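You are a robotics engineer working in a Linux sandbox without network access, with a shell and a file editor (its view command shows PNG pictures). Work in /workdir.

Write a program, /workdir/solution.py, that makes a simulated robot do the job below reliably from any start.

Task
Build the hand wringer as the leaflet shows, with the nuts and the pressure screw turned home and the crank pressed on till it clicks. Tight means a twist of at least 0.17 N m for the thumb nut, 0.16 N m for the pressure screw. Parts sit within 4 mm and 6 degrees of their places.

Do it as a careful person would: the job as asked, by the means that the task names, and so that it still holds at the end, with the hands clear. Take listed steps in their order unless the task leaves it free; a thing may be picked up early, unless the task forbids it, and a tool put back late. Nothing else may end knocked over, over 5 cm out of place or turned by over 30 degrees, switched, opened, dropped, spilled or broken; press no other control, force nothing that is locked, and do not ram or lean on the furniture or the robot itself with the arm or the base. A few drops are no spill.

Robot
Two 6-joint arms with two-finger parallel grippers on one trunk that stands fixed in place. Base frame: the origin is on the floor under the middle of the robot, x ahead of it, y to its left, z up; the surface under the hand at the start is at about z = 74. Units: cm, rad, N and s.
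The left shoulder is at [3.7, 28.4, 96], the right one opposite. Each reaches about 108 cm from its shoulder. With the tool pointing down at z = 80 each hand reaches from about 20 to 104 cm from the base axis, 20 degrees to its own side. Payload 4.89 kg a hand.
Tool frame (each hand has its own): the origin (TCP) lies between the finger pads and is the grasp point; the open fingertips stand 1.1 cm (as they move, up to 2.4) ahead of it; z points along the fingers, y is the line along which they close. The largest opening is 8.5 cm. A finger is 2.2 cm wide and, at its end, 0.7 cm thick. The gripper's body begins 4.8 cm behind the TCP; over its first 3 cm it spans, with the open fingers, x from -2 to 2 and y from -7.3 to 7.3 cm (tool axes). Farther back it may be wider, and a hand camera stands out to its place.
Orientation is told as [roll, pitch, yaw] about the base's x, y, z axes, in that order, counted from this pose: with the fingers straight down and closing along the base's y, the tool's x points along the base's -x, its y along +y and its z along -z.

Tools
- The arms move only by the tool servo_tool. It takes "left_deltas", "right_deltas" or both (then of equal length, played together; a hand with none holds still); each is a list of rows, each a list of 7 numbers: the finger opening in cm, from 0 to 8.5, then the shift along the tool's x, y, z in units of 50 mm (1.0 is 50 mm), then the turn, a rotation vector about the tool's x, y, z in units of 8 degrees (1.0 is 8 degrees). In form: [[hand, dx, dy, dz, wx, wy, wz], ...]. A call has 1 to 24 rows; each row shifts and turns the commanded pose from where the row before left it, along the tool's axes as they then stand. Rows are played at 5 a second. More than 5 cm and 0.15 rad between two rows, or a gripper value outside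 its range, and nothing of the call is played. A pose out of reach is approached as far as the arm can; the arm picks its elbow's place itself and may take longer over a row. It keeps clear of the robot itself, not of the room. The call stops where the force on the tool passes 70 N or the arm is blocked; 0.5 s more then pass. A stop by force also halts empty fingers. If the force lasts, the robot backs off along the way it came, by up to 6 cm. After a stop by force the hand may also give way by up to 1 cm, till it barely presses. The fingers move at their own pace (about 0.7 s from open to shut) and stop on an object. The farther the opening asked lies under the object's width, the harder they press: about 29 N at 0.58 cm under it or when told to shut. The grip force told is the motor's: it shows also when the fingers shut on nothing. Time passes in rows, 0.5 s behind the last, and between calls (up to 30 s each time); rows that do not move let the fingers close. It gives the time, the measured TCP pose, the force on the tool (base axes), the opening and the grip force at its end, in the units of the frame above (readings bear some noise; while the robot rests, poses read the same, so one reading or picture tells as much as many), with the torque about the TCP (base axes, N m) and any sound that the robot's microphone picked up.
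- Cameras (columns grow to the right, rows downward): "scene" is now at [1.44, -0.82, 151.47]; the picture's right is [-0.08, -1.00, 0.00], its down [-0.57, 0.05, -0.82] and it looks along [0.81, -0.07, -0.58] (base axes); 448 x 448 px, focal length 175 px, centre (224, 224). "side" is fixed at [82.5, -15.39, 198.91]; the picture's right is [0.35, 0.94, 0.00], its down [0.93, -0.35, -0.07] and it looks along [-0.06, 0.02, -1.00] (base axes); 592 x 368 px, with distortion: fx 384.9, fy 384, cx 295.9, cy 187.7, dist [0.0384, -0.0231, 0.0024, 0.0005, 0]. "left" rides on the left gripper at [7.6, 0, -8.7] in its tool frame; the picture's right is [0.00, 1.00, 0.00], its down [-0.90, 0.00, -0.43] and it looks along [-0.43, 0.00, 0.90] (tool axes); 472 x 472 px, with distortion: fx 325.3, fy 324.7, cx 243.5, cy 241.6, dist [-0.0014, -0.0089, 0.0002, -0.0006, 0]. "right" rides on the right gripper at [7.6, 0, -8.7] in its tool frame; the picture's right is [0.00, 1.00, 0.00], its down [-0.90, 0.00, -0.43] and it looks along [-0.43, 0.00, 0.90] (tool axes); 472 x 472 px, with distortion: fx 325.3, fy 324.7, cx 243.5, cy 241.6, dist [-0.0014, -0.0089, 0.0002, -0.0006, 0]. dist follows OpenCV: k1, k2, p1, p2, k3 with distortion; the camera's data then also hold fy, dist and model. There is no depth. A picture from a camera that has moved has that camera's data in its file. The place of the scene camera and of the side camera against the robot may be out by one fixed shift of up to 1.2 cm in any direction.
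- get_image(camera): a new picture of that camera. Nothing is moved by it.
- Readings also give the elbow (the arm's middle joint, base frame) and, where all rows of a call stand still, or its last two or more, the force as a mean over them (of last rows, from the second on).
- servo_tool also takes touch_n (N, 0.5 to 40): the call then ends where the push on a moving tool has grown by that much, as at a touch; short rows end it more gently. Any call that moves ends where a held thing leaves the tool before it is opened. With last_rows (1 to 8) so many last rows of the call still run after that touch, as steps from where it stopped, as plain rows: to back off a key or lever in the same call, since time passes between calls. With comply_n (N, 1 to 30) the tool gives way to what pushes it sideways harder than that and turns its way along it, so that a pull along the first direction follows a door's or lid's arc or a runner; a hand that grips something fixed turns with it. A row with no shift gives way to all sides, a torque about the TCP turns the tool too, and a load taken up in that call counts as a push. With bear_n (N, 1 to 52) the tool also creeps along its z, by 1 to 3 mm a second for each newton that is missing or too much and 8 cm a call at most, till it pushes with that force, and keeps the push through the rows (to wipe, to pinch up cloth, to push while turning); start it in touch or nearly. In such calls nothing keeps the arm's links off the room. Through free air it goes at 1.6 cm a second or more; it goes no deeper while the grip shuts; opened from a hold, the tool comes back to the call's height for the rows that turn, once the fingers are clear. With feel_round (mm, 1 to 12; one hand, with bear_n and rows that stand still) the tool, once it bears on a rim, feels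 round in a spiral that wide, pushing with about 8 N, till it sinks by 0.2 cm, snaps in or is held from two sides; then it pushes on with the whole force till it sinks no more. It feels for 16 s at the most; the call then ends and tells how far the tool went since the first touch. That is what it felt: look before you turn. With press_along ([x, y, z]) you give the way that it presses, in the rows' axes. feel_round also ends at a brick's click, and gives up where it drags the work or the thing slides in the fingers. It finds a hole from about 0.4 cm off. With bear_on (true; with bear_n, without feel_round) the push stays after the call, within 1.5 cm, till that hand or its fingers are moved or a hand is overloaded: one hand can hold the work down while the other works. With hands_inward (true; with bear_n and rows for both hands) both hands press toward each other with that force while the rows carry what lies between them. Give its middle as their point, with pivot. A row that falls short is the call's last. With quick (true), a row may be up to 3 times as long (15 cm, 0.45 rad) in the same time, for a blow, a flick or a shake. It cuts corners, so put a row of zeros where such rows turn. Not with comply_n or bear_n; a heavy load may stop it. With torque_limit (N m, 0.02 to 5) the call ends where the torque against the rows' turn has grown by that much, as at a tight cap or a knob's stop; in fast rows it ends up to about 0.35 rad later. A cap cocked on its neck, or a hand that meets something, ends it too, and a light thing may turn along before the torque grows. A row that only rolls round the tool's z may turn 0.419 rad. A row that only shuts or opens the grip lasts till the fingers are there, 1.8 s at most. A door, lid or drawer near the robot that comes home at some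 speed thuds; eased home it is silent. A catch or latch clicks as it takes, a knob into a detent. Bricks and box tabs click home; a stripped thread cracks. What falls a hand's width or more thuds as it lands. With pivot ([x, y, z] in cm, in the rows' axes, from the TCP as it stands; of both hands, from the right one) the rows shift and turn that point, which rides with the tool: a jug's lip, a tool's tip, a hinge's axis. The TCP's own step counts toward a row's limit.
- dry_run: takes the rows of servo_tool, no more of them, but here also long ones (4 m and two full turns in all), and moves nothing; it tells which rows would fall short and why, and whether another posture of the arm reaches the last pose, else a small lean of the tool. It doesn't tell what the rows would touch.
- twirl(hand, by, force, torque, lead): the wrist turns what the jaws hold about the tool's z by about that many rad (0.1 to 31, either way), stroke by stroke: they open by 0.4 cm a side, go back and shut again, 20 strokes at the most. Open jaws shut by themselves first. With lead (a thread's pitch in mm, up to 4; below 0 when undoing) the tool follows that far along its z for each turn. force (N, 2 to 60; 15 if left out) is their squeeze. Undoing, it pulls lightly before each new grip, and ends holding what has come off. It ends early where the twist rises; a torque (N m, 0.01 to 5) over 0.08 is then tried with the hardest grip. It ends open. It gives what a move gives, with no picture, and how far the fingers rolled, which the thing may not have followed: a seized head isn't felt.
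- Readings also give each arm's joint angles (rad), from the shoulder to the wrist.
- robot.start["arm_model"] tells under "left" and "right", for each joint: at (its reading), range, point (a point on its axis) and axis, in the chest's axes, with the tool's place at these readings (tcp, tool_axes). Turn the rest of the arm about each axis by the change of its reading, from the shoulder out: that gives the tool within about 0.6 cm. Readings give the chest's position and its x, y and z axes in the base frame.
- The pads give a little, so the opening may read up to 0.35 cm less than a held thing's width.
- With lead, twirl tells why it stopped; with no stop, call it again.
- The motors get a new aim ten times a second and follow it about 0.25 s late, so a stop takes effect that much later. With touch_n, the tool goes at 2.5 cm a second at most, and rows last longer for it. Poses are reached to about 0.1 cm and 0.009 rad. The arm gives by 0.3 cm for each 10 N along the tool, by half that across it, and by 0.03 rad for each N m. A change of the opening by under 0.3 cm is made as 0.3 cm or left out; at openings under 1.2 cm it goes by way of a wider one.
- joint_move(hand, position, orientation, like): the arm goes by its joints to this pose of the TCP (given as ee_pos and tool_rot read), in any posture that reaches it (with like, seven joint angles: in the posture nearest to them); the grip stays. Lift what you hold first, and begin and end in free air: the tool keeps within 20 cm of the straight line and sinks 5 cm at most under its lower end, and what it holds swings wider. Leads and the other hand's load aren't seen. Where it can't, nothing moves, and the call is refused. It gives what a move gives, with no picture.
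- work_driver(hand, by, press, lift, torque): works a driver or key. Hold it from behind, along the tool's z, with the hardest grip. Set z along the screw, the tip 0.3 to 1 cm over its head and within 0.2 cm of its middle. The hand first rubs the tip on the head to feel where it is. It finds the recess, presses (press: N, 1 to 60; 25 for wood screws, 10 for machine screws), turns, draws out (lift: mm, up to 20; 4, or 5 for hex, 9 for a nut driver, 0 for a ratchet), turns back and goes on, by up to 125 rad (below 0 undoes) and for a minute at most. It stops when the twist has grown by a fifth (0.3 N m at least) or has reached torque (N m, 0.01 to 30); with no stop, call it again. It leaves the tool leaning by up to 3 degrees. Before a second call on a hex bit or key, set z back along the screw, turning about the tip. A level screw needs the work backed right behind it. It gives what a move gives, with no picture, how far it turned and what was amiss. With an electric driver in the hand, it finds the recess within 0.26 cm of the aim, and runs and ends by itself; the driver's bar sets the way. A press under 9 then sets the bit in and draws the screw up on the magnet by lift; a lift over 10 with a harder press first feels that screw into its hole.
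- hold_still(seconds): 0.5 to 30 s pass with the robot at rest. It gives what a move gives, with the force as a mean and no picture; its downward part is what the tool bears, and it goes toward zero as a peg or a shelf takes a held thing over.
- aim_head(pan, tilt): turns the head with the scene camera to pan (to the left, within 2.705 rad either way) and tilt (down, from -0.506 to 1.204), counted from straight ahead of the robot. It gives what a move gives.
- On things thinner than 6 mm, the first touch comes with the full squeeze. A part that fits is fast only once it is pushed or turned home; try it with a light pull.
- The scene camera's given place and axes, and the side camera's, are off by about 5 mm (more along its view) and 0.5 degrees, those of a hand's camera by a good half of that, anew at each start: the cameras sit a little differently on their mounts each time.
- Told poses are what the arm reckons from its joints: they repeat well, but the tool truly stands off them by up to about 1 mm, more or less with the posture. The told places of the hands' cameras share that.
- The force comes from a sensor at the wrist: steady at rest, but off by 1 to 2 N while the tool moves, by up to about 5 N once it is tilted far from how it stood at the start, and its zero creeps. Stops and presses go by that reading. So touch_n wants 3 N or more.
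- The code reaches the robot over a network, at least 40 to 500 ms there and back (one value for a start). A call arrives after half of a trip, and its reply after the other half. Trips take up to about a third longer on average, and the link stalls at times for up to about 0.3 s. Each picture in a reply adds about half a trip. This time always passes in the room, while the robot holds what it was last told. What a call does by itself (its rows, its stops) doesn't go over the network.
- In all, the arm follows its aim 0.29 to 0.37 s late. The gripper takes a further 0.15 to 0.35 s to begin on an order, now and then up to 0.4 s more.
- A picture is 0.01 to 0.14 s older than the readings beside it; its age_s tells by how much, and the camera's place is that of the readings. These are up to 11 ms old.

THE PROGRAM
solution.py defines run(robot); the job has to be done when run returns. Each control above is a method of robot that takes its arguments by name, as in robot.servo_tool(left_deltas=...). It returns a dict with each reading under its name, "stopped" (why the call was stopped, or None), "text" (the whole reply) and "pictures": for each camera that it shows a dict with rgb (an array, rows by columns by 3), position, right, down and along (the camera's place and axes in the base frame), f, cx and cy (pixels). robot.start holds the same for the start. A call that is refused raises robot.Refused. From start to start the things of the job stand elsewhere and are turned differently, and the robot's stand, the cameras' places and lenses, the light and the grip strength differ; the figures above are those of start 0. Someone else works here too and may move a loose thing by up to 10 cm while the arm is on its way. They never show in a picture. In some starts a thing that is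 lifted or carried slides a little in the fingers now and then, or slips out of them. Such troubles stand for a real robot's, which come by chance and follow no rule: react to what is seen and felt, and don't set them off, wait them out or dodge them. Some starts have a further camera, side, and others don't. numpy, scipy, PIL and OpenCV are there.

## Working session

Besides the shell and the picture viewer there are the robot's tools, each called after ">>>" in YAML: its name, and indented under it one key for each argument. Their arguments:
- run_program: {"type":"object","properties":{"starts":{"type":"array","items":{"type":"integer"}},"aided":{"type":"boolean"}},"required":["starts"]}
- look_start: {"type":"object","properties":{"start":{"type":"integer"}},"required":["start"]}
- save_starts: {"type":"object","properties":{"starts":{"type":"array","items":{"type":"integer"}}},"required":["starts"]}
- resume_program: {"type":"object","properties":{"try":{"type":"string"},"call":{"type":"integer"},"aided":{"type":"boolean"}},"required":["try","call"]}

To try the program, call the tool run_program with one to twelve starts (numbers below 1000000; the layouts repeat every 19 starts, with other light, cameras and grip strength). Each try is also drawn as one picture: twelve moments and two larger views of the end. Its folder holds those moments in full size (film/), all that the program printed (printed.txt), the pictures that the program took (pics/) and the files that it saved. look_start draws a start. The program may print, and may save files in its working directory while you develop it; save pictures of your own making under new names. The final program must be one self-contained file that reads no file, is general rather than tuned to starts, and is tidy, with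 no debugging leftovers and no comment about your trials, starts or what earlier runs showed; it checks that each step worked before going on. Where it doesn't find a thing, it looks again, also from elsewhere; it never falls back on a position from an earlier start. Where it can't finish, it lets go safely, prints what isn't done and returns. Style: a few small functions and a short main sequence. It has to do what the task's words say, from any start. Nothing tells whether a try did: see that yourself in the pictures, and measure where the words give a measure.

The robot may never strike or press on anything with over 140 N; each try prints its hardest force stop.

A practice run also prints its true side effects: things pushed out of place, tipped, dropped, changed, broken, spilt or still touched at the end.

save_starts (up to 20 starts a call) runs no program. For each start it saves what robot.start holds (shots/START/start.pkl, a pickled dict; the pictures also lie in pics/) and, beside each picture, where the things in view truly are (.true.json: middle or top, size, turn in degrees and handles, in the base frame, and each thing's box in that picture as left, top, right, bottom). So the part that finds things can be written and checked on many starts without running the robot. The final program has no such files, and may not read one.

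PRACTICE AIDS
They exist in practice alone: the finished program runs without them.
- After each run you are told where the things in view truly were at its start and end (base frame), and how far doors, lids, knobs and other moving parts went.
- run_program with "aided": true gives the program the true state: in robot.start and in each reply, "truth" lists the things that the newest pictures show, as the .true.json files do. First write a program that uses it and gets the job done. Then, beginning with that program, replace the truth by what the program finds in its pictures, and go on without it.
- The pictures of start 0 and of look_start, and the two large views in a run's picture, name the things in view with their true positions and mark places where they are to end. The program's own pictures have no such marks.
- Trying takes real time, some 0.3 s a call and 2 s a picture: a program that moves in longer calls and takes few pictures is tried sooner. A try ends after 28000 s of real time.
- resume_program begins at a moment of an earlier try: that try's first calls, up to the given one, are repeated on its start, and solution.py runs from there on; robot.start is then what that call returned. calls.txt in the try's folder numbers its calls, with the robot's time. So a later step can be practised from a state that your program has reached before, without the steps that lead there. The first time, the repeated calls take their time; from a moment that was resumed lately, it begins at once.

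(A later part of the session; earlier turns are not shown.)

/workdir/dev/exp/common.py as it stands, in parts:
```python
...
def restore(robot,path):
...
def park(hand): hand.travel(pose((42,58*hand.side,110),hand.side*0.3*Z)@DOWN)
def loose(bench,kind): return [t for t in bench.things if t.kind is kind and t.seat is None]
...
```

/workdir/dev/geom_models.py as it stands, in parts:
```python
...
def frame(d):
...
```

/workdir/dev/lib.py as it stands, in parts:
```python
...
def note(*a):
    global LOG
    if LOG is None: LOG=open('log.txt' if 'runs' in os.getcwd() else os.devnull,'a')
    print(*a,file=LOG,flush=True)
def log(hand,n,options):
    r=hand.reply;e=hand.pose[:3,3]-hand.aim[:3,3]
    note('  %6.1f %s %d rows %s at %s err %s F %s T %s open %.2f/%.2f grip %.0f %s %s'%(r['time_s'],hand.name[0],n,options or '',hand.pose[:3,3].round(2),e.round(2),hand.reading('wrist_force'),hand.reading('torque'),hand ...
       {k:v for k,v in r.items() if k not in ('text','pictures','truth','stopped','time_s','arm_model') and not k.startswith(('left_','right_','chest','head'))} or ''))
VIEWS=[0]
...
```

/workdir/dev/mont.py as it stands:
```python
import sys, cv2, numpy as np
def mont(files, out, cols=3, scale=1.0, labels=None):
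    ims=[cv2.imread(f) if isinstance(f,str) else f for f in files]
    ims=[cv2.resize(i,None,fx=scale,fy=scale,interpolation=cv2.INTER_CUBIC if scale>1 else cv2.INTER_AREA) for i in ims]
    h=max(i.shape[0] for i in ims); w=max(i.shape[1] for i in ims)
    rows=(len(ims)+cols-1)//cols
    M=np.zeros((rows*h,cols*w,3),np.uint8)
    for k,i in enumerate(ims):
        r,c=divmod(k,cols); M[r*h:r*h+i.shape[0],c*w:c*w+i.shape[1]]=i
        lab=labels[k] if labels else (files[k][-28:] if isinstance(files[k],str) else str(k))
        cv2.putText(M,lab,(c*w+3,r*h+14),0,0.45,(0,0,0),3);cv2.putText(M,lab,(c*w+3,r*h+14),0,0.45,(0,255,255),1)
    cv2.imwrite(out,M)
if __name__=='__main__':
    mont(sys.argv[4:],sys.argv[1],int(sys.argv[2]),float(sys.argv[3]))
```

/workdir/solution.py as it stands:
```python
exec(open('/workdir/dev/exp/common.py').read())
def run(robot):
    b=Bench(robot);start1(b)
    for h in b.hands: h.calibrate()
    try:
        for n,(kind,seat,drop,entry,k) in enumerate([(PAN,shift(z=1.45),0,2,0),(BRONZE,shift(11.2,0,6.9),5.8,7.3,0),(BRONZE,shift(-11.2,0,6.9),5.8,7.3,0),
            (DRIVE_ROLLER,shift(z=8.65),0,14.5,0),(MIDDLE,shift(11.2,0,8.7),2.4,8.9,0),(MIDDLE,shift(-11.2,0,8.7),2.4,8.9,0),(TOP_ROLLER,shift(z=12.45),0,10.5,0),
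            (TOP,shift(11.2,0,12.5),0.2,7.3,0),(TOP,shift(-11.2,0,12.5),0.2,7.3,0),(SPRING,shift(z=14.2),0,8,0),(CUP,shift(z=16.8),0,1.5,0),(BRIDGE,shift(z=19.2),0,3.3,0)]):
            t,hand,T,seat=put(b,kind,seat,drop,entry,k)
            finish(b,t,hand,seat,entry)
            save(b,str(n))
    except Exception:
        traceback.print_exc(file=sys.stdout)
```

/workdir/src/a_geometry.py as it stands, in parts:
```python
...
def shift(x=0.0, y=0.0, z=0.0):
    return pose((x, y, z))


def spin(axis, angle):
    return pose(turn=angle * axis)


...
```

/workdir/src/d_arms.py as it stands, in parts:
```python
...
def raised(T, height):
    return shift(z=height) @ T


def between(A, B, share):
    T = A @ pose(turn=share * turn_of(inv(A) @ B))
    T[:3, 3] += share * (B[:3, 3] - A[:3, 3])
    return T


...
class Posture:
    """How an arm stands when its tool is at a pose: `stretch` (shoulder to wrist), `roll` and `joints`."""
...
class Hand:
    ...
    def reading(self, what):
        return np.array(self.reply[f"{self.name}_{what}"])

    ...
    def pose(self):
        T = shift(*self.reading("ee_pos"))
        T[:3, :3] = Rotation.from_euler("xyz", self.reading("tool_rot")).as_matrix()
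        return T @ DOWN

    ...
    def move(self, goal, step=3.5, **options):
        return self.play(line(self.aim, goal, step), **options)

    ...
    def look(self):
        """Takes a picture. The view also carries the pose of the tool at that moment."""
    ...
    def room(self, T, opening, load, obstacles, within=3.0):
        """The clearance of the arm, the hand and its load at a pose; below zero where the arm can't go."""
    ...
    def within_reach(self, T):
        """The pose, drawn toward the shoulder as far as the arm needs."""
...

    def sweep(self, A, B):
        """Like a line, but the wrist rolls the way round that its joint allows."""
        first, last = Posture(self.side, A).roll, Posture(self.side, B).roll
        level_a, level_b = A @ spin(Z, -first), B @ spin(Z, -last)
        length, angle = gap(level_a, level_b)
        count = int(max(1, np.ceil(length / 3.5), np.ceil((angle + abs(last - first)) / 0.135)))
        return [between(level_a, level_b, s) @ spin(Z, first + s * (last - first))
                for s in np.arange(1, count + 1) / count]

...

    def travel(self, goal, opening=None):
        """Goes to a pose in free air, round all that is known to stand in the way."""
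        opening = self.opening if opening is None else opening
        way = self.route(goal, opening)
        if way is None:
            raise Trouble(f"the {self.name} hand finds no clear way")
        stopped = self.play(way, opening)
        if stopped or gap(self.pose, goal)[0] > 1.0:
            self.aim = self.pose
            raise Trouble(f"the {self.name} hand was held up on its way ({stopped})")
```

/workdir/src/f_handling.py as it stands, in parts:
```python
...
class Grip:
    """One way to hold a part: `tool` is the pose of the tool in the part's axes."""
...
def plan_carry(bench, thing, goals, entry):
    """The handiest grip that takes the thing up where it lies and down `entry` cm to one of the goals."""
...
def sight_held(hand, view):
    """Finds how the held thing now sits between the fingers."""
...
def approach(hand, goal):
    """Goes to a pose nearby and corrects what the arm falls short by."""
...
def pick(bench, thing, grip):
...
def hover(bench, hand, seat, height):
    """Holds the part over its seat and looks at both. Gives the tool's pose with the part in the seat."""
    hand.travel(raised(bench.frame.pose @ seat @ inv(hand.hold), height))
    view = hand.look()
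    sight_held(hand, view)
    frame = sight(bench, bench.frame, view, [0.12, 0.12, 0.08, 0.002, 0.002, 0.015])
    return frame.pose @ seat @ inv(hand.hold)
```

```bash
cd /workdir && python3 - <<'E'
s=open('src/d_arms.py').read()
a=s.index("    def sweep(self");b=s.index("    def travel(self")
s=s[:a]+'''    def sweep(self, A, B, step):
        """Like a line, but the wrist rolls the way round that its joint allows."""
        first, last = Posture(self.side, A).roll, Posture(self.side, B).roll
        level_a, level_b = A @ spin(Z, -first), B @ spin(Z, -last)
        length, angle = gap(level_a, level_b)
        count = int(max(1, np.ceil(length / step), np.ceil((angle + abs(last - first)) / 0.135)))
        return [between(level_a, level_b, s) @ spin(Z, first + s * (last - first))
                for s in np.arange(1, count + 1) / count]

    def route(self, goal, opening):
        """A clear way to the goal that stays as low as it can, or None."""
        load = [(self.held.shape, self.hold)] if self.held else []
        obstacles = self.bench.obstacles(self.held)
        width = float(self.reading("opening")) if self.held else opening
        ends = [(T, self.room(T, width, load, obstacles)) for T in (self.aim, goal)]

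        def clear(T, margin):
            need = min([margin] + [room - 0.25 + 0.08 * margin * gap(T, end)[0] for end, room in ends])
            return self.room(T, width, load, obstacles) > max(need, -0.5)

        heights = [0.0, *np.arange(max(self.aim[2, 3], goal[2, 3]), self.bench.table + 50, 4)]
        for (margin, step), height in itertools.product(((2.0, 3.5), (0.5, 1.2)), heights):
            stops = [self.within_reach(raised(T, height - T[2, 3])) if height > T[2, 3] else T for T in (self.aim, goal)]
            legs = [self.sweep(A, B, step) for A, B in zip([self.aim, *stops], [*stops, goal]) if sum(gap(A, B)) > 1e-4]
            if all(clear(T, margin) for leg in legs for T in leg):
                return [T for leg in legs for T in leg + leg[-1:]] or [goal]
        return None

'''+s[b:]
open('src/d_arms.py','w').write(s)
E
sed -i 's/5.8,7.3/6.2,6.9/g; s/2.4,8.9/2.8,8.5/g; s/0.2,7.3/0.4,7.1/g' solution.py
```

```text
(no output)
```

>>> run_program:
  starts: [1]
  aided: true

```text
start 1: the program ran to its end; ended at 455 s after 268 calls; force stops 1, the hardest at 70 N; side effects: wr leaf is still touched; wr cup is still touched; picture: runs/007_start1/film.png
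truly, at the start (base frame, cm): wringer frame middle [68.6, 2.4, 84.9], turned -88.0 degrees; drip pan middle [48.8, -28.8, 74.9], turned 6.0 degrees; bronze bearing middle [46.5, 15.3, 74.9], turned -83.0 degrees; bronze bearing middle [43.5, -18.8, 74.9], turned -106.0 degrees; middle bearing middle [50.5, -10.5, 75.9], turned -165.0 degrees; middle bearing middle [49.5, 9.3, 75.9], turned -81.0 degrees; top bearing middle [42.2, 4.1, 75.1], turned -89.0 degrees; top bearing middle [43.4, -11.9, 75.1], turned -109.0 degrees; drive roller middle [59.1, 22.0, 76.7], turned 90.0 degrees; top roller middle [57.8, 29.0, 76.7], turned -90.0 degrees; leaf spring middle [59.7, 54.5, 75.6], turned 139.0 degrees; thrust cup middle [83.4, -35.8, 74.7], turned 169.0 degrees; top bridge middle [57.2, 38.8, 75.0], turned 1.0 degrees; feed board middle [56.9, -36.7, 74.5], turned -1.0 degrees; feed board middle [64.4, -49.0, 74.5], turned 4.0 degrees; thumb nut middle [39.7, 14.5, 74.7], turned -106.0 degrees
truly, at the end (base frame, cm): wringer frame middle [68.6, 2.4, 84.9], turned -88.0 degrees; drip pan middle [68.7, 2.4, 76.5], turned 92.0 degrees; bronze bearing middle [68.3, 13.6, 88.4], turned -88.0 degrees; bronze bearing middle [68.9, -8.8, 89.7], turned -88.0 degrees; middle bearing middle [69.0, -8.8, 92.5], turned 91.0 degrees; middle bearing middle [68.3, 13.6, 91.2], turned -88.0 degrees; top bearing middle [68.4, 14.0, 94.3], turned -89.0 degrees; top bearing middle [69.0, -8.3, 95.5], turned -88.0 degrees; drive roller middle [68.8, 1.2, 90.0], turned -164.0 degrees; top roller middle [68.8, 2.7, 93.8], turned -165.0 degrees; leaf spring middle [68.4, 3.2, 97.1], turned 93.0 degrees; thrust cup middle [68.9, 1.8, 99.0], turned -159.0 degrees; top bridge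 middle [57.2, 38.8, 75.0], turned 1.0 degrees; feed board middle [56.9, -36.7, 74.5], turned -1.0 degrees; feed board middle [64.4, -49.0, 74.5], turned 4.0 degrees; thumb nut middle [39.7, 14.5, 74.7], turned -106.0 degrees
saved 0 74.4
saved 1 114.7
saved 2 156.2
saved 3 194.5
saved 4 238.3
saved 5 280.2
saved 6 316.7
saved 7 353.5
saved 8 389.3
saved 9 427.2
Traceback (most recent call last):
  File "solution.py", line 9, in run
    t,hand,T,seat=put(b,kind,seat,drop,entry,k)
                  ~~~^^^^^^^^^^^^^^^^^^^^^^^^^^
  File "<string>", line 42, in put
  File "/workdir/src/f_handling.py", line 141, in hover
    hand.travel(raised(bench.frame.pose @ seat @ inv(hand.hold), height))
    ~~~~~~~~~~~^^^^^^^^^^^^^^^^^^^^^^^^^^^^^^^^^^^^^^^^^^^^^^^^^^^^^^^^^^
  File "/workdir/src/d_arms.py", line 185, in travel
    raise Trouble(f"the {self.name} hand was held up on its way ({stopped})")
<run_path>.Trouble: the right hand was held up on its way (stopped in row 23 (right hand): the force on the tool passed its limit at 70 N (the readings are from after the stop); the commanded pose is now the measured one)
```

```bash
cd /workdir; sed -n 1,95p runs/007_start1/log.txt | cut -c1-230
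```

```text
     2.2 l 3 rows  at [ 64.55  34.44 110.74] err [-0.01  0.01 -0.01] F [-0.2  0.1 -0.1] T [-0.01 -0.02  0.  ] open 2.52/2.50 grip 0  {"left joints allow a turn about the tool's z of": [2.967, -3.142]}
  view 1 left tool-vs-reading [-0.005 -0.005 -0.006] [0.0005 0.0005 0.0001]
     5.7 l 3 rows  at [ 64.55  34.43 110.74] err [-0.01  0.   -0.01] F [-0.2 -0.3 -0.2] T [ 0.04 -0.03  0.  ] open 5.53/5.50 grip 0  {"left joints allow a turn about the tool's z of": [2.967, -3.142]}
  view 2 left tool-vs-reading [-0.005  0.005  0.004] [0.0005 0.0005 0.0001]
     9.4 l 3 rows  at [ 64.55  34.44 110.74] err [-0.01  0.01 -0.01] F [ 0.1 -0.2  0. ] T [0.03 0.01 0.01] open 8.52/8.50 grip 0  {"left joints allow a turn about the tool's z of": [2.967, -3.142]}
  view 3 left tool-vs-reading [-0.005 -0.004  0.004] [0.0004 0.0005 0.0001]
calibrate left [-0.1027  0.0284 -0.3193 -0.0035 -0.0023  0.004 ] 0.76
    13.8 r 3 rows  at [ 54.67 -12.06 104.4 ] err [0. 0. 0.] F [0. 0. 0.] T [0. 0. 0.] open 2.57/2.50 grip 0  {"right joints allow a turn about the tool's z of": [2.618, -3.316]}
  view 4 right tool-vs-reading [0. 0. 0.] [-0. -0.  0.]
    17.5 r 3 rows  at [ 54.67 -12.06 104.4 ] err [0. 0. 0.] F [-0.1 -0.4  0. ] T [ 0.05 -0.01  0.  ] open 5.56/5.50 grip 0  {"right joints allow a turn about the tool's z of": [2.618, -3.316]}
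  view 5 right tool-vs-reading [0. 0. 0.] [-0. -0.  0.]
    21.3 r 3 rows  at [ 54.67 -12.06 104.4 ] err [0. 0. 0.] F [0.1 0.2 0.1] T [-0.03  0.02 -0.01] open 8.52/8.50 grip 0  {"right joints allow a turn about the tool's z of": [2.618, -3.316]}
  view 6 right tool-vs-reading [0. 0. 0.] [-0. -0.  0.]
calibrate right [-0.0122 -0.0261  0.2838 -0.0009 -0.0011  0.0067] 0.76
===== drip pan
plan right 0 [-0.    0.    2.86] [180.   0. 180.] 0.08
    26.3 l 11 rows  at [ 41.94  57.98 109.99] err [-0.06 -0.02 -0.01] F [-0.3 -0.5 -0.3] T [ 0.06 -0.05  0.  ] open 8.52/8.50 grip 0  {"left joints allow a turn about the tool's z of": [2.443, -3.491]}
    28.9 r 9 rows  at [ 48.72 -28.79  86.23] err [-0.04  0.05 -0.06] F [0.2 0.3 0.3] T [-0.04  0.04  0.02] open 8.52/8.50 grip 0  {"right joints allow a turn about the tool's z of": [3.142, -2.793]}
  view 7 right tool-vs-reading [-0.009 -0.011 -0.018] [ 0.0007 -0.0008 -0.0003]
sight drip pan [-0.031 -0.052 -0.112 -0.     0.002 -0.005] 0.84 219 [ 48.73 -28.89  73.89] [-0.   0.1  5.6]
    32.4 r 4 rows  at [ 48.78 -28.82  79.73] err [ 0.04  0.07 -0.02] F [0.5 0.3 0.6] T [-0.04  0.08  0.02] open 6.92/6.95 grip 0  {"right joints allow a turn about the tool's z of": [3.142, -2.967]}
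    34.4 r 6 rows {'touch_n': 6} at [ 48.75 -28.85  76.7 ] err [ 0.01  0.04 -0.05] F [ 0.3 -0.2  0.5] T [0.02 0.05 0.03] open 6.92/6.95 grip 0  {"right joints allow a turn about the tool's z of": [3.142, -2.967]}
    36.5 r 3 rows  at [ 48.75 -28.84  76.72] err [ 0.01  0.05 -0.03] F [-0.8  0.3  3.9] T [-0.07  0.26  0.  ] open 5.59/4.55 grip 31  {"right joints allow a turn about the tool's z of": [3.142, -2.967]}
    38.2 r 4 rows  at [ 48.74 -28.85  80.71] err [ 0.    0.04 -0.04] F [ 0.1 -0.2 -0.9] T [0.04 0.04 0.  ] open 5.59/4.55 grip 31  {"right joints allow a turn about the tool's z of": [3.142, -2.967]}
  view 8 right tool-vs-reading [ 0.002 -0.018  0.022] [ 0.0004 -0.0007 -0.0002]
held drip pan [-0.061  0.054 -0.002  0.003  0.001  0.001] 0.56 285
    46.1 r 24 rows  at [ 51.96 -23.78 102.31] err [0.03 0.07 0.03] F [ 0.3  0.  -0.5] T [0.01 0.03 0.  ] open 5.59/4.55 grip 32  {"right joints allow a turn about the tool's z of": [3.142, -2.793]}
    51.8 r 24 rows  at [ 67.34   0.33 102.27] err [ 0.06 -0.01 -0.01] F [ 0.1 -0.2 -0.1] T [ 0.03 -0.01  0.01] open 5.59/4.55 grip 32  {"right joints allow a turn about the tool's z of": [4.014, -1.92]}
    56.9 r 21 rows  at [68.58  2.38 82.18] err [ 0.02  0.02 -0.1 ] F [ 0.6  0.  -0.1] T [0.01 0.1  0.02] open 5.59/4.55 grip 32  {"right joints allow a turn about the tool's z of": [4.189, -1.745]}
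  view 9 right tool-vs-reading [-0.016 -0.032 -0.023] [ 0.0031 -0.0037  0.0004]
held drip pan [ 0.03   0.005 -0.016  0.008 -0.003 -0.001] 0.56 286
sight frame [ 0.01  -0.006 -0.138  0.001 -0.001 -0.001] 0.43 234 [68.56  2.39 73.86] [  0.1   0.1 -88.4]
    59.9 r 2 rows  at [68.56  2.48 80.04] err [-0.02  0.1  -0.09] F [0.2 0.1 0.3] T [0.   0.03 0.02] open 5.59/4.55 grip 32  {"right joints allow a turn about the tool's z of": [4.189, -1.745]}
    62.2 r 1 rows  at [68.7   2.39 80.11] err [ 0.1   0.12 -0.1 ] F [ 0.  -0.2 -0.2] T [ 0.03 -0.01  0.02] open 5.59/4.55 grip 31  {"right joints allow a turn about the tool's z of": [4.189, -1.745]}
    64.6 r 1 rows  at [68.58  2.28 80.19] err [ 0.09  0.03 -0.04] F [ 0.4 -0.2 -0.6] T [0.03 0.05 0.01] open 5.59/4.55 grip 31  {"right joints allow a turn about the tool's z of": [4.189, -1.745]}
    66.3 r 4 rows {'touch_n': 5} at [68.66  2.41 78.66] err [ 0.08  0.03 -0.07] F [-0.1  0.   0.1] T [ 0.01 -0.01  0.02] open 5.59/4.55 grip 32  {"right joints allow a turn about the tool's z of": [4.189, -1.745]}
    68.3 r 8 rows {'touch_n': 4} at [68.62  2.43 78.34] err [0. 0. 0.] F [-0.2  0.3  1.3] T [-0.11  0.    0.01] open 5.59/4.55 grip 31 stopped in row 6 (right hand): the force on the tool changed by as much as was asked; the comma
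stop stopped in row 6 (right hand): the force on the tool changed by as much as was asked; the commanded pose now lies on the row's line, as far along as the tool got at [0.04 0.05 0.21]
    70.2 r 3 rows  at [68.62  2.42 78.34] err [ 0.   -0.01  0.  ] F [0.3 0.1 0.5] T [-0.01  0.05  0.03] open 6.32/6.29 grip 0  {"right joints allow a turn about the tool's z of": [4.189, -1.745]}
    71.4 r 2 rows  at [68.61  2.4  80.33] err [-0.01 -0.03 -0.01] F [ 0.2 -0.1  0.1] T [0.02 0.03 0.  ] open 6.32/6.29 grip 0  {"right joints allow a turn about the tool's z of": [4.189, -1.745]}
    73.1 r 1 rows  at [68.66  2.44 83.31] err [ 0.04  0.01 -0.03] F [0.3 0.  0. ] T [0.01 0.05 0.  ] open 8.52/8.50 grip 0  {"right joints allow a turn about the tool's z of": [4.189, -1.745]}
  view 10 right tool-vs-reading [ 0.003 -0.033 -0.018] [ 0.002  -0.0031  0.0007]
sight drip pan [ 0.121  0.042  0.075 -0.012 -0.001 -0.003] 0.78 265 [68.67  2.44 75.52] [-0.1  0.7 91.5]
=== saved 0 time 74.4
===== bronze bearing
plan right 0 [-0.   -0.    2.78] [-180.    0.  -90.] 0.06
    80.7 r 24 rows  at [ 43.51 -18.91  89.78] err [ 0.08 -0.05  0.17] F [0.3 0.  0.6] T [0.01 0.05 0.02] open 8.52/8.50 grip 0  {"right joints allow a turn about the tool's z of": [2.443, -3.491]}
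    82.1 r 3 rows  at [ 43.42 -18.92  83.35] err [-0.01 -0.06  0.21] F [ 0.3 -0.5  0.4] T [0.07 0.05 0.02] open 8.52/8.50 grip 0  {"right joints allow a turn about the tool's z of": [2.443, -3.491]}
  view 11 right tool-vs-reading [-0.009 -0.035 -0.003] [ 0.0012 -0.0004 -0.0001]
sight bronze bearing [-0.029 -0.039 -0.005 -0.    -0.    -0.004] 0.6 115 [ 43.4 -18.9  74. ] [   0.    -0.  -105.6]
    85.7 r 2 rows  at [ 43.42 -18.93  79.71] err [ 0.02 -0.03 -0.06] F [ 0.4 -0.2  0.4] T [0.03 0.07 0.01] open 4.32/4.32 grip 0  {"right joints allow a turn about the tool's z of": [2.443, -3.491]}
    87.8 r 6 rows {'touch_n': 6} at [ 43.38 -18.94  76.77] err [-0.02 -0.04 -0.  ] F [ 0.2 -0.2  0.3] T [0.04 0.03 0.03] open 4.32/4.32 grip 0  {"right joints allow a turn about the tool's z of": [2.443, -3.491]}
    89.8 r 3 rows  at [ 43.38 -18.94  76.79] err [-0.02 -0.04  0.02] F [ 0.7 -0.4  0.7] T [0.07 0.11 0.04] open 2.92/1.92 grip 31  {"right joints allow a turn about the tool's z of": [2.443, -3.491]}
    91.5 r 4 rows  at [ 43.41 -18.94  80.79] err [ 0.01 -0.04  0.02] F [ 0.4  0.1 -1. ] T [-0.01  0.08  0.01] open 2.92/1.92 grip 32  {"right joints allow a turn about the tool's z of": [2.443, -3.491]}
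  view 12 right tool-vs-reading [-0.03  -0.021  0.011] [ 0.0013 -0.0006 -0.0005]
held bronze bearing [-0.033 -0.043  0.03   0.001  0.001  0.004] 0.5 153
    98.1 r 20 rows  at [68.92 -8.8  98.75] err [ 0.08  0.   -0.07] F [ 0.2  0.2 -1.1] T [-0.02  0.04  0.02] open 2.92/1.92 grip 31  {"right joints allow a turn about the tool's z of": [2.793, -3.316]}
  view 13 right tool-vs-reading [ 0.014 -0.002  0.02 ] [ 0.0012 -0.0007 -0.0004]
held bronze bearing [ 0.004 -0.004 -0.003  0.002  0.001  0.001] 0.52 153
sight frame [-0.053 -0.048 -0.041 -0.003  0.001 -0.002] 0.5 423 [68.5   2.35 73.96] [ -0.1  -0.2 -88.4]
   101.3 r 2 rows  at [68.85 -8.8  96.78] err [ 0.05 -0.   -0.04] F [ 0.5  0.  -0.7] T [0.01 0.09 0.03] open 2.92/1.92 grip 31  {"right joints allow a turn about the tool's z of": [2.793, -3.316]}
   103.6 r 1 rows  at [68.83 -8.82 96.81] err [ 0.1  -0.04 -0.04] F [ 0.3  0.2 -0.8] T [-0.03  0.04  0.03] open 2.92/1.92 grip 31  {"right joints allow a turn about the tool's z of": [2.793, -3.316]}
   106.0 r 1 rows  at [68.74 -8.75 96.85] err [ 0.06 -0.   -0.03] F [ 0.2 -0.1 -1.1] T [0.02 0.03 0.03] open 2.92/1.92 grip 31  {"right joints allow a turn about the tool's z of": [2.793, -3.316]}
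   107.9 r 16 rows {'touch_n': 5} at [68.84 -8.77 95.3 ] err [0. 0. 0.] F [-0.1 -0.2  1.1] T [0.01 0.   0.02] open 2.92/1.92 grip 32 stopped in row 6 (right hand): the force on the tool changed by as much as was asked; the command
stop stopped in row 6 (right hand): the force on the tool changed by as much as was asked; the commanded pose now lies on the row's line, as far along as the tool got at [0.04 0.03 5.38]
   109.8 r 3 rows  at [68.84 -8.77 95.3 ] err [0. 0. 0.] F [ 0.5 -0.1  0.4] T [0.03 0.08 0.03] open 3.60/3.62 grip 0  {"right joints allow a turn about the tool's z of": [2.793, -3.316]}
   111.7 r 5 rows  at [ 68.77  -8.8  102.21] err [-0.07 -0.03  0.01] F [ 0.2  0.2 -0.1] T [-0.01  0.05  0.01] open 3.60/3.62 grip 0  {"right joints allow a turn about the tool's z of": [2.793, -3.316]}
   113.4 r 1 rows  at [ 68.78  -8.81 105.19] err [-0.06 -0.04 -0.01] F [0.4 0.  0.3] T [0.01 0.06 0.01] open 8.52/8.50 grip 0  {"right joints allow a turn about the tool's z of": [2.793, -3.316]}
  view 14 right tool-vs-reading [ 0.012 -0.037  0.001] [ 0.0001 -0.0001 -0.0004]
sight bronze bearing [ 0.015  0.048  0.048 -0.003  0.     0.005] 0.3 22 [68.9  -8.75 80.95] [ -0.   -0.2 -88. ]
=== saved 1 time 114.7
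===== bronze bearing
plan left 0 [-0.   -0.    2.78] [-180.    0.  -90.] 0.03
   119.7 r 18 rows  at [ 41.71 -57.93 109.75] err [-0.29  0.07 -0.25] F [0.1 0.2 0.2] T [-0.01  0.03  0.02] open 8.52/8.50 grip 0  {"right joints allow a turn about the tool's z of": [3.491, -2.443]}
   123.8 l 16 rows  at [46.5  15.31 83.1 ] err [ 0.02 -0.   -0.04] F [-0.6 -0.3 -0.8] T [ 0.05 -0.1  -0.01] open 8.52/8.50 grip 0  {"left joints allow a turn about the tool's z of": [3.491, -2.618]}
  view 15 left tool-vs-reading [-0.003  0.002 -0.016] [-0.0004 -0.0001  0.0003]
sight bronze bearing [-0.035 -0.016  0.012  0.    -0.    -0.001] 0.62 121 [46.45 15.29 74.01] [  0.    0.  -82.8]
   127.4 l 2 rows  at [46.45 15.34 79.74] err [ 0.01  0.05 -0.05] F [-0.6  0.2 -0.6] T [-0.02 -0.08 -0.01] open 4.32/4.32 grip 0  {"left joints allow a turn about the tool's z of": [3.491, -2.618]}
   129.5 l 6 rows {'touch_n': 6} at [46.55 15.35 76.78] err [ 0.11  0.06 -0.01] F [-0.2 -0.6  0. ] T [ 0.08 -0.03  0.01] open 4.32/4.32 grip 0  {"left joints allow a turn about the tool's z of": [3.491, -2.618]}
   131.5 l 3 rows  at [46.55 15.33 76.71] err [ 0.11  0.04 -0.08] F [-0.2  0.2  0.5] T [ 0.04 -0.01 -0.01] open 2.92/1.92 grip 31  {"left joints allow a turn about the tool's z of": [3.491, -2.618]}
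   133.2 l 4 rows  at [46.5  15.34 80.76] err [ 0.06  0.05 -0.03] F [-0.8 -0.1 -2. ] T [ 0.   -0.08  0.  ] open 2.92/1.92 grip 31  {"left joints allow a turn about the tool's z of": [3.491, -2.618]}
  view 16 left tool-vs-reading [-0.022  0.005 -0.023] [-0.0003  0.0002  0.0008]
held bronze bearing [-0.028  0.026 -0.018  0.     0.003 -0.003] 0.47 150
   139.6 l 19 rows  at [68.24 13.55 98.68] err [-0.06 -0.04  0.  ] F [ 0.2  0.8 -1.7] T [-0.12  0.01  0.02] open 2.92/1.92 grip 31  {"left joints allow a turn about the tool's z of": [3.316, -2.793]}
  view 17 left tool-vs-reading [-0.002  0.007 -0.028] [-0.0012 -0.0006 -0.0012]
held bronze bearing [-0.008 -0.007  0.014  0.001  0.004  0.002] 0.48 150
sight frame [ 0.009 -0.018  0.077 -0.001  0.002 -0.   ] 0.45 456 [68.56  2.38 74.08] [ -0.1  -0.  -88.3]
   142.9 l 2 rows  at [68.33 13.57 96.85] err [-0.   -0.02  0.09] F [-0.7  0.1 -2. ] T [-0.01 -0.09  0.01] open 2.92/1.92 grip 30  {"left joints allow a turn about the tool's z of": [3.316, -2.793]}
   145.2 l 1 rows  at [68.36 13.55 96.75] err [ 0.03 -0.06  0.02] F [-0.3  0.2 -1.3] T [-0.03 -0.04  0.  ] open 2.92/1.92 grip 30  {"left joints allow a turn about the tool's z of": [3.316, -2.793]}
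   147.5 l 1 rows  at [68.27 13.67 96.73] err [-0.02  0.04 -0.01] F [-0.4 -0.1 -2.2] T [ 0.04 -0.04  0.01] open 2.92/1.92 grip 31  {"left joints allow a turn about the tool's z of": [3.316, -2.793]}
   149.5 l 16 rows {'touch_n': 5} at [68.35 13.62 95.25] err [0. 0. 0.] F [ 1.1 -0.7 -3.7] T [-0.03 -0.16 -0.04] open 2.92/1.92 grip 31 stopped in row 6 (left hand): the force on the tool changed by as much as was asked; the comma
stop stopped in row 6 (left hand): the force on the tool changed by as much as was asked; the commanded pose now lies on the row's line, as far along as the tool got at [0.02 0.03 5.39]
   151.4 l 3 rows  at [68.27 13.63 95.27] err [-0.08  0.01  0.02] F [-0.7 -0.3  0. ] T [ 0.03 -0.08  0.01] open 3.60/3.62 grip 0  {"left joints allow a turn about the tool's z of": [3.316, -2.793]}
   153.2 l 5 rows  at [ 68.26  13.62 102.22] err [-0.09  0.    0.07] F [ 0.1 -0.1 -0.4] T [ 0.04  0.01 -0.01] open 3.60/3.62 grip 0  {"left joints allow a turn about the tool's z of": [3.316, -2.793]}
   155.0 l 1 rows  at [ 68.21  13.61 105.21] err [-0.14 -0.01  0.06] F [-0.4  0.2 -1. ] T [-0.03 -0.07  0.01] open 8.52/8.50 grip 0  {"left joints allow a turn about the tool's z of": [3.316, -2.793]}
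```

View /workdir/runs/007_start1/film.png

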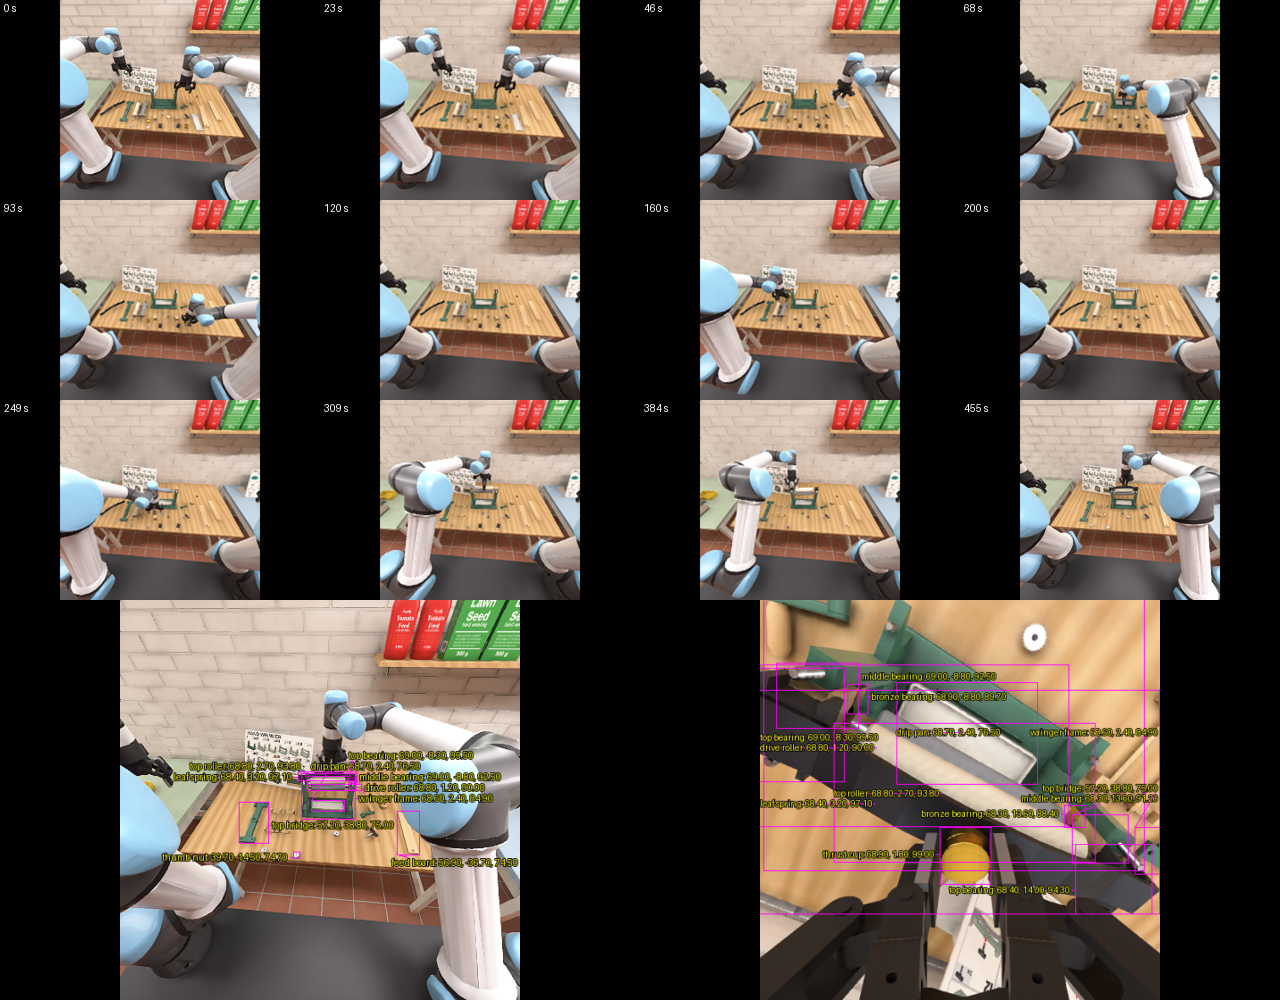

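```bash
cd /workdir && sed -i "s/'chest','head'))/'chest','head','left j','right j'))/; s/r\['stopped'\] or '',/(r['stopped'] or '')[:75],/" dev/lib.py && grep -E "^(=====|stop|plan|sight|held)" runs/007_start1/log.txt | sed 's/stopped in row.*got//' | tail -52 | cut -c1-170; grep -n "" runs/007_start1/calls.txt | sed -n '40,62p' | tr '\n' ';'
cat > solution.py <<'E'
exec(open('/workdir/dev/exp/common.py').read())
def run(robot):
    b=restore(robot,'/workdir/runs/007_start1/state_0.pk')
    try:
      for k,(sx,lean) in enumerate(((11.2,0),(-11.2,0.8))):
        t=loose(b,BRONZE)[0];hand=b.hands[1-k]
        if k: park(b.hands[1])
        grip=Grip(hand,BRONZE.grips[0],0,lean*-1)
        rel=shift(sx,0,6.9)
        if k:
            global LEANS; LEANS=(0.8,)
            grip,goal=plan_carry(b,t,[b.frame.pose@raised(rel,4)@spin(Z,a) for a in (0,PI)],9);hand=grip.hand;rel=raised(inv(b.frame.pose)@goal,-4)
        else:
            grip,goal=plan_carry(b,t,[b.frame.pose@raised(rel,7)@spin(Z,a) for a in (0,PI)],6);hand=grip.hand;rel=raised(inv(b.frame.pose)@goal,-7)
        note('plan',hand.name,grip.lean)
        pick(b,t,grip)
        T=hover(b,hand,rel,15)
        approach(hand,raised(T,13))
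        for h in np.r_[np.arange(12.6,10.5,-.3),np.arange(10,6.1 if k==0 else -.1,-1)]:
            s=hand.move(raised(T,h),0.3,touch_n=20);note('h',round(h,1),'real',round(hand.pose[2,3]-T[2,3],2))
            if s: break
        sight_held(hand,hand.look())
        if k==0:
            hand.move(raised(hand.aim,1),.3);hand.move(raised(hand.aim,-1),.3)
        hand.look()
        hand.grip(3.6);hand.look()
        hand.move(raised(hand.aim,12),1.5,touch_n=10)
        t.seat=rel
    except Exception:
        traceback.print_exc(file=sys.stdout)
E
grep -n " 74.[0-9] s" runs/007_start1/calls.txt
```

```text
===== middle bearing
plan right 0 [0.   0.   4.38] [180.   0.  90.] 0.03
sight middle bearing [ 0.053  0.006  0.011  0.     0.    -0.003] 0.57 127 [ 50.4  -10.48  74.01] [  -0.     0.  -164.8]
held middle bearing [ 0.018 -0.064 -0.054  0.     0.012  0.019] 0.47 165
held middle bearing [-0.002 -0.008  0.001  0.001 -0.004  0.003] 0.57 167
sight frame [-0.049 -0.07   0.003 -0.003  0.001 -0.001] 0.4 388 [68.5   2.33 74.  ] [ -0.1  -0.2 -88.4]
stop  at [ 0.03 -0.    7.01]
sight middle bearing [ 0.025 -0.119  0.029  0.015  0.002  0.01 ] 0.25 46 [68.91 -8.91 82.73] [ 0.1 -0.9 92.3]
===== middle bearing
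plan left 0 [-0.   -0.    4.38] [-180.    0.  -90.] 0.02
sight middle bearing [-0.015 -0.016  0.028  0.    -0.    -0.   ] 0.53 132 [49.48  9.34 74.03] [  0.    0.  -81.2]
held middle bearing [ 0.049  0.056 -0.065 -0.     0.004  0.001] 0.54 175
held middle bearing [-0.003  0.004 -0.002 -0.002 -0.001 -0.001] 0.57 176
sight frame [ 0.001 -0.034  0.097 -0.001  0.002 -0.   ] 0.38 408 [68.55  2.37 74.1 ] [ -0.1  -0.  -88.3]
stop  at [0.07 0.07 7.05]
sight middle bearing [ 0.025  0.043 -0.025 -0.004  0.002 -0.011] 0.26 45 [68.24 13.64 82.68] [ -0.1  -0.2 -88.9]
===== top roller
plan left 0 [-0.    0.    1.19] [180.   0. 180.] 0.04
sight top roller [-0.027  0.001  0.005  0.     0.001 -0.   ] 0.6 160 [57.77 29.06 76.68] [ 0.  0. -0.]
held top roller [-0.032  0.081 -0.048  0.002  0.001  0.002] 0.56 156
held top roller [ 0.004  0.007  0.025  0.    -0.001  0.001] 0.5 156
sight frame [ 0.048  0.091 -0.06   0.002  0.002 -0.001] 0.4 306 [68.6   2.49 73.94] [ -0.1   0.1 -88.3]
stop  at [ 1.000e-02 -3.000e-02  1.004e+01]
sight top roller [-0.031  0.049  0.046 -0.002 -0.     0.004] 0.11 121 [68.52  2.45 86.5 ] [  0.   -0.1 -88.1]
===== top bearing
plan left -0.4 [-0.   -0.62  3.22] [-180.    22.9  -90. ] 0.05
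sight top bearing [ 0.116  0.043 -0.016 -0.     0.    -0.004] 0.57 89 [ 43.4  -11.87  73.98] [  -0.    -0.  -108.8]
held top bearing [-0.05  -0.086  0.04  -0.001  0.002  0.001] 0.42 106
held top bearing [ 0.009 -0.006 -0.013  0.     0.002  0.003] 0.41 106
sight frame [0.076 0.021 0.072 0.002 0.001 0.   ] 0.4 342 [68.63  2.42 74.07] [ -0.1   0.1 -88.3]
stop  at [-0.02 -0.28  7.59]
sight top bearing [ 0.019  0.033  0.335 -0.006 -0.     0.017] 0.24 36 [68.9  -8.76 86.84] [  0.   -0.4 -87.3]
===== top bearing
plan left 0.4 [0.   0.62 3.22] [-180.   -22.9  -90. ] 0.06
sight top bearing [-0.008 -0.04   0.004  0.     0.     0.   ] 0.6 67 [42.18  4.1  74.  ] [ -0.    0.  -88.8]
held top bearing [ 0.009  0.05   0.014  0.003 -0.015  0.01 ] 0.61 78
held top bearing [ 0.002 -0.002 -0.005  0.001 -0.002  0.002] 0.53 78
sight frame [ 0.033 -0.015  0.065 -0.     0.002 -0.001] 0.43 251 [68.58  2.39 74.07] [ -0.1  -0.  -88.3]
stop  at [0.19 0.17 6.56]
sight top bearing [ 0.034 -0.106  0.063  0.009  0.001  0.003] 0.17 27 [68.25 13.49 86.56] [ -0.1   0.5 -88.1]
===== leaf spring
plan left 0 [ 0.  -0.   3.6] [180.   0.  -0.] 0.05
sight leaf spring [-0.034  0.058 -0.023  0.001  0.001 -0.001] 0.59 182 [59.63 54.61 73.98] [-0.000e+00 -1.000e-01  1.393e+02]
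held leaf spring [-0.033 -0.026 -0.007  0.001  0.001 -0.001] 0.55 219
held leaf spring [-0.006 -0.002 -0.003  0.002 -0.001 -0.   ] 0.41 219
sight frame [ 0.038  0.053  0.003  0.001  0.003 -0.002] 0.43 334 [68.59  2.45 74.  ] [ -0.1   0.1 -88.4]
stop  at [-0.03 -0.02  7.51]
sight leaf spring [ 0.178 -0.065  0.385 -0.001  0.008 -0.008] 0.04 182 [68.73  2.33 88.58] [ 0.5  0.  91.2]
===== thrust cup
plan right 0 [-0.    0.    2.67] [180.   0. 180.] 1.59
sight thrust cup [-0.056 -0.016 -0.009  0.    -0.    -0.001] 0.62 35 [ 83.32 -35.72  73.99] [ 0.  -0.  -0.1]
held thrust cup [-0.175 -0.017  0.206  0.001 -0.001  0.   ] 0.64 40
40:40 68.3 s servo_tool;41:41 70.2 s servo_tool;42:42 71.4 s servo_tool;43:43 73.1 s servo_tool;44:44 74.4 s hold_still;45:45 74.7 s get_image;46:46 80.7 s servo_tool;47:47 82.1 s servo_tool;48:48 83.4 s hold_still;49:49 83.6 s get_image;50:50 85.7 s servo_tool;51:51 87.8 s servo_tool;52:52 89.8 s servo_tool;53:53 91.5 s servo_tool;54:54 92.7 s hold_still;55:55 93.0 s get_image;56:56 98.1 s servo_tool;57:57 99.4 s hold_still;58:58 99.6 s get_image;59:59 101.3 s servo_tool;60:60 102.5 s hold_still;61:61 103.6 s servo_tool;62:62 104.9 s hold_still;44:44 74.4 s hold_still
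45:45 74.7 s get_image
```

>>> resume_program:
  try: "runs/007_start1"
  call: 45
  aided: true

```text
start 1: the program ran to its end; ended at 208 s after 81 calls; force stops 0; side effects: none; picture: runs/008_start1/film.png
truly, at the start (base frame, cm): wringer frame middle [68.6, 2.4, 84.9], turned -88.0 degrees; drip pan middle [48.8, -28.8, 74.9], turned 6.0 degrees; bronze bearing middle [46.5, 15.3, 74.9], turned -83.0 degrees; bronze bearing middle [43.5, -18.8, 74.9], turned -106.0 degrees; middle bearing middle [50.5, -10.5, 75.9], turned -165.0 degrees; middle bearing middle [49.5, 9.3, 75.9], turned -81.0 degrees; top bearing middle [42.2, 4.1, 75.1], turned -89.0 degrees; top bearing middle [43.4, -11.9, 75.1], turned -109.0 degrees; drive roller middle [59.1, 22.0, 76.7], turned 90.0 degrees; top roller middle [57.8, 29.0, 76.7], turned -90.0 degrees; leaf spring middle [59.7, 54.5, 75.6], turned 139.0 degrees; thrust cup middle [83.4, -35.8, 74.7], turned 169.0 degrees; top bridge middle [57.2, 38.8, 75.0], turned 1.0 degrees; feed board middle [56.9, -36.7, 74.5], turned -1.0 degrees; feed board middle [64.4, -49.0, 74.5], turned 4.0 degrees; thumb nut middle [39.7, 14.5, 74.7], turned -106.0 degrees
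truly, at the end (base frame, cm): wringer frame middle [68.6, 2.4, 84.9], turned -88.0 degrees; drip pan middle [68.7, 2.4, 76.5], turned 92.0 degrees; bronze bearing middle [68.3, 13.6, 82.6], turned -89.0 degrees; bronze bearing middle [68.9, -8.8, 89.4], turned -88.0 degrees; middle bearing middle [50.5, -10.5, 75.9], turned -165.0 degrees; middle bearing middle [49.5, 9.3, 75.9], turned -81.0 degrees; top bearing middle [42.2, 4.1, 75.1], turned -89.0 degrees; top bearing middle [43.4, -11.9, 75.1], turned -109.0 degrees; drive roller middle [59.1, 22.0, 76.7], turned 90.0 degrees; top roller middle [57.8, 29.0, 76.7], turned -90.0 degrees; leaf spring middle [59.7, 54.5, 75.6], turned 139.0 degrees; thrust cup middle [83.4, -35.8, 74.7], turned 169.0 degrees; top bridge middle [57.2, 38.8, 75.0], turned 1.0 degrees; feed board middle [56.9, -36.7, 74.5], turned -1.0 degrees; feed board middle [64.4, -49.0, 74.5], turned 4.0 degrees; thumb nut middle [39.7, 14.5, 74.7], turned -106.0 degrees
```

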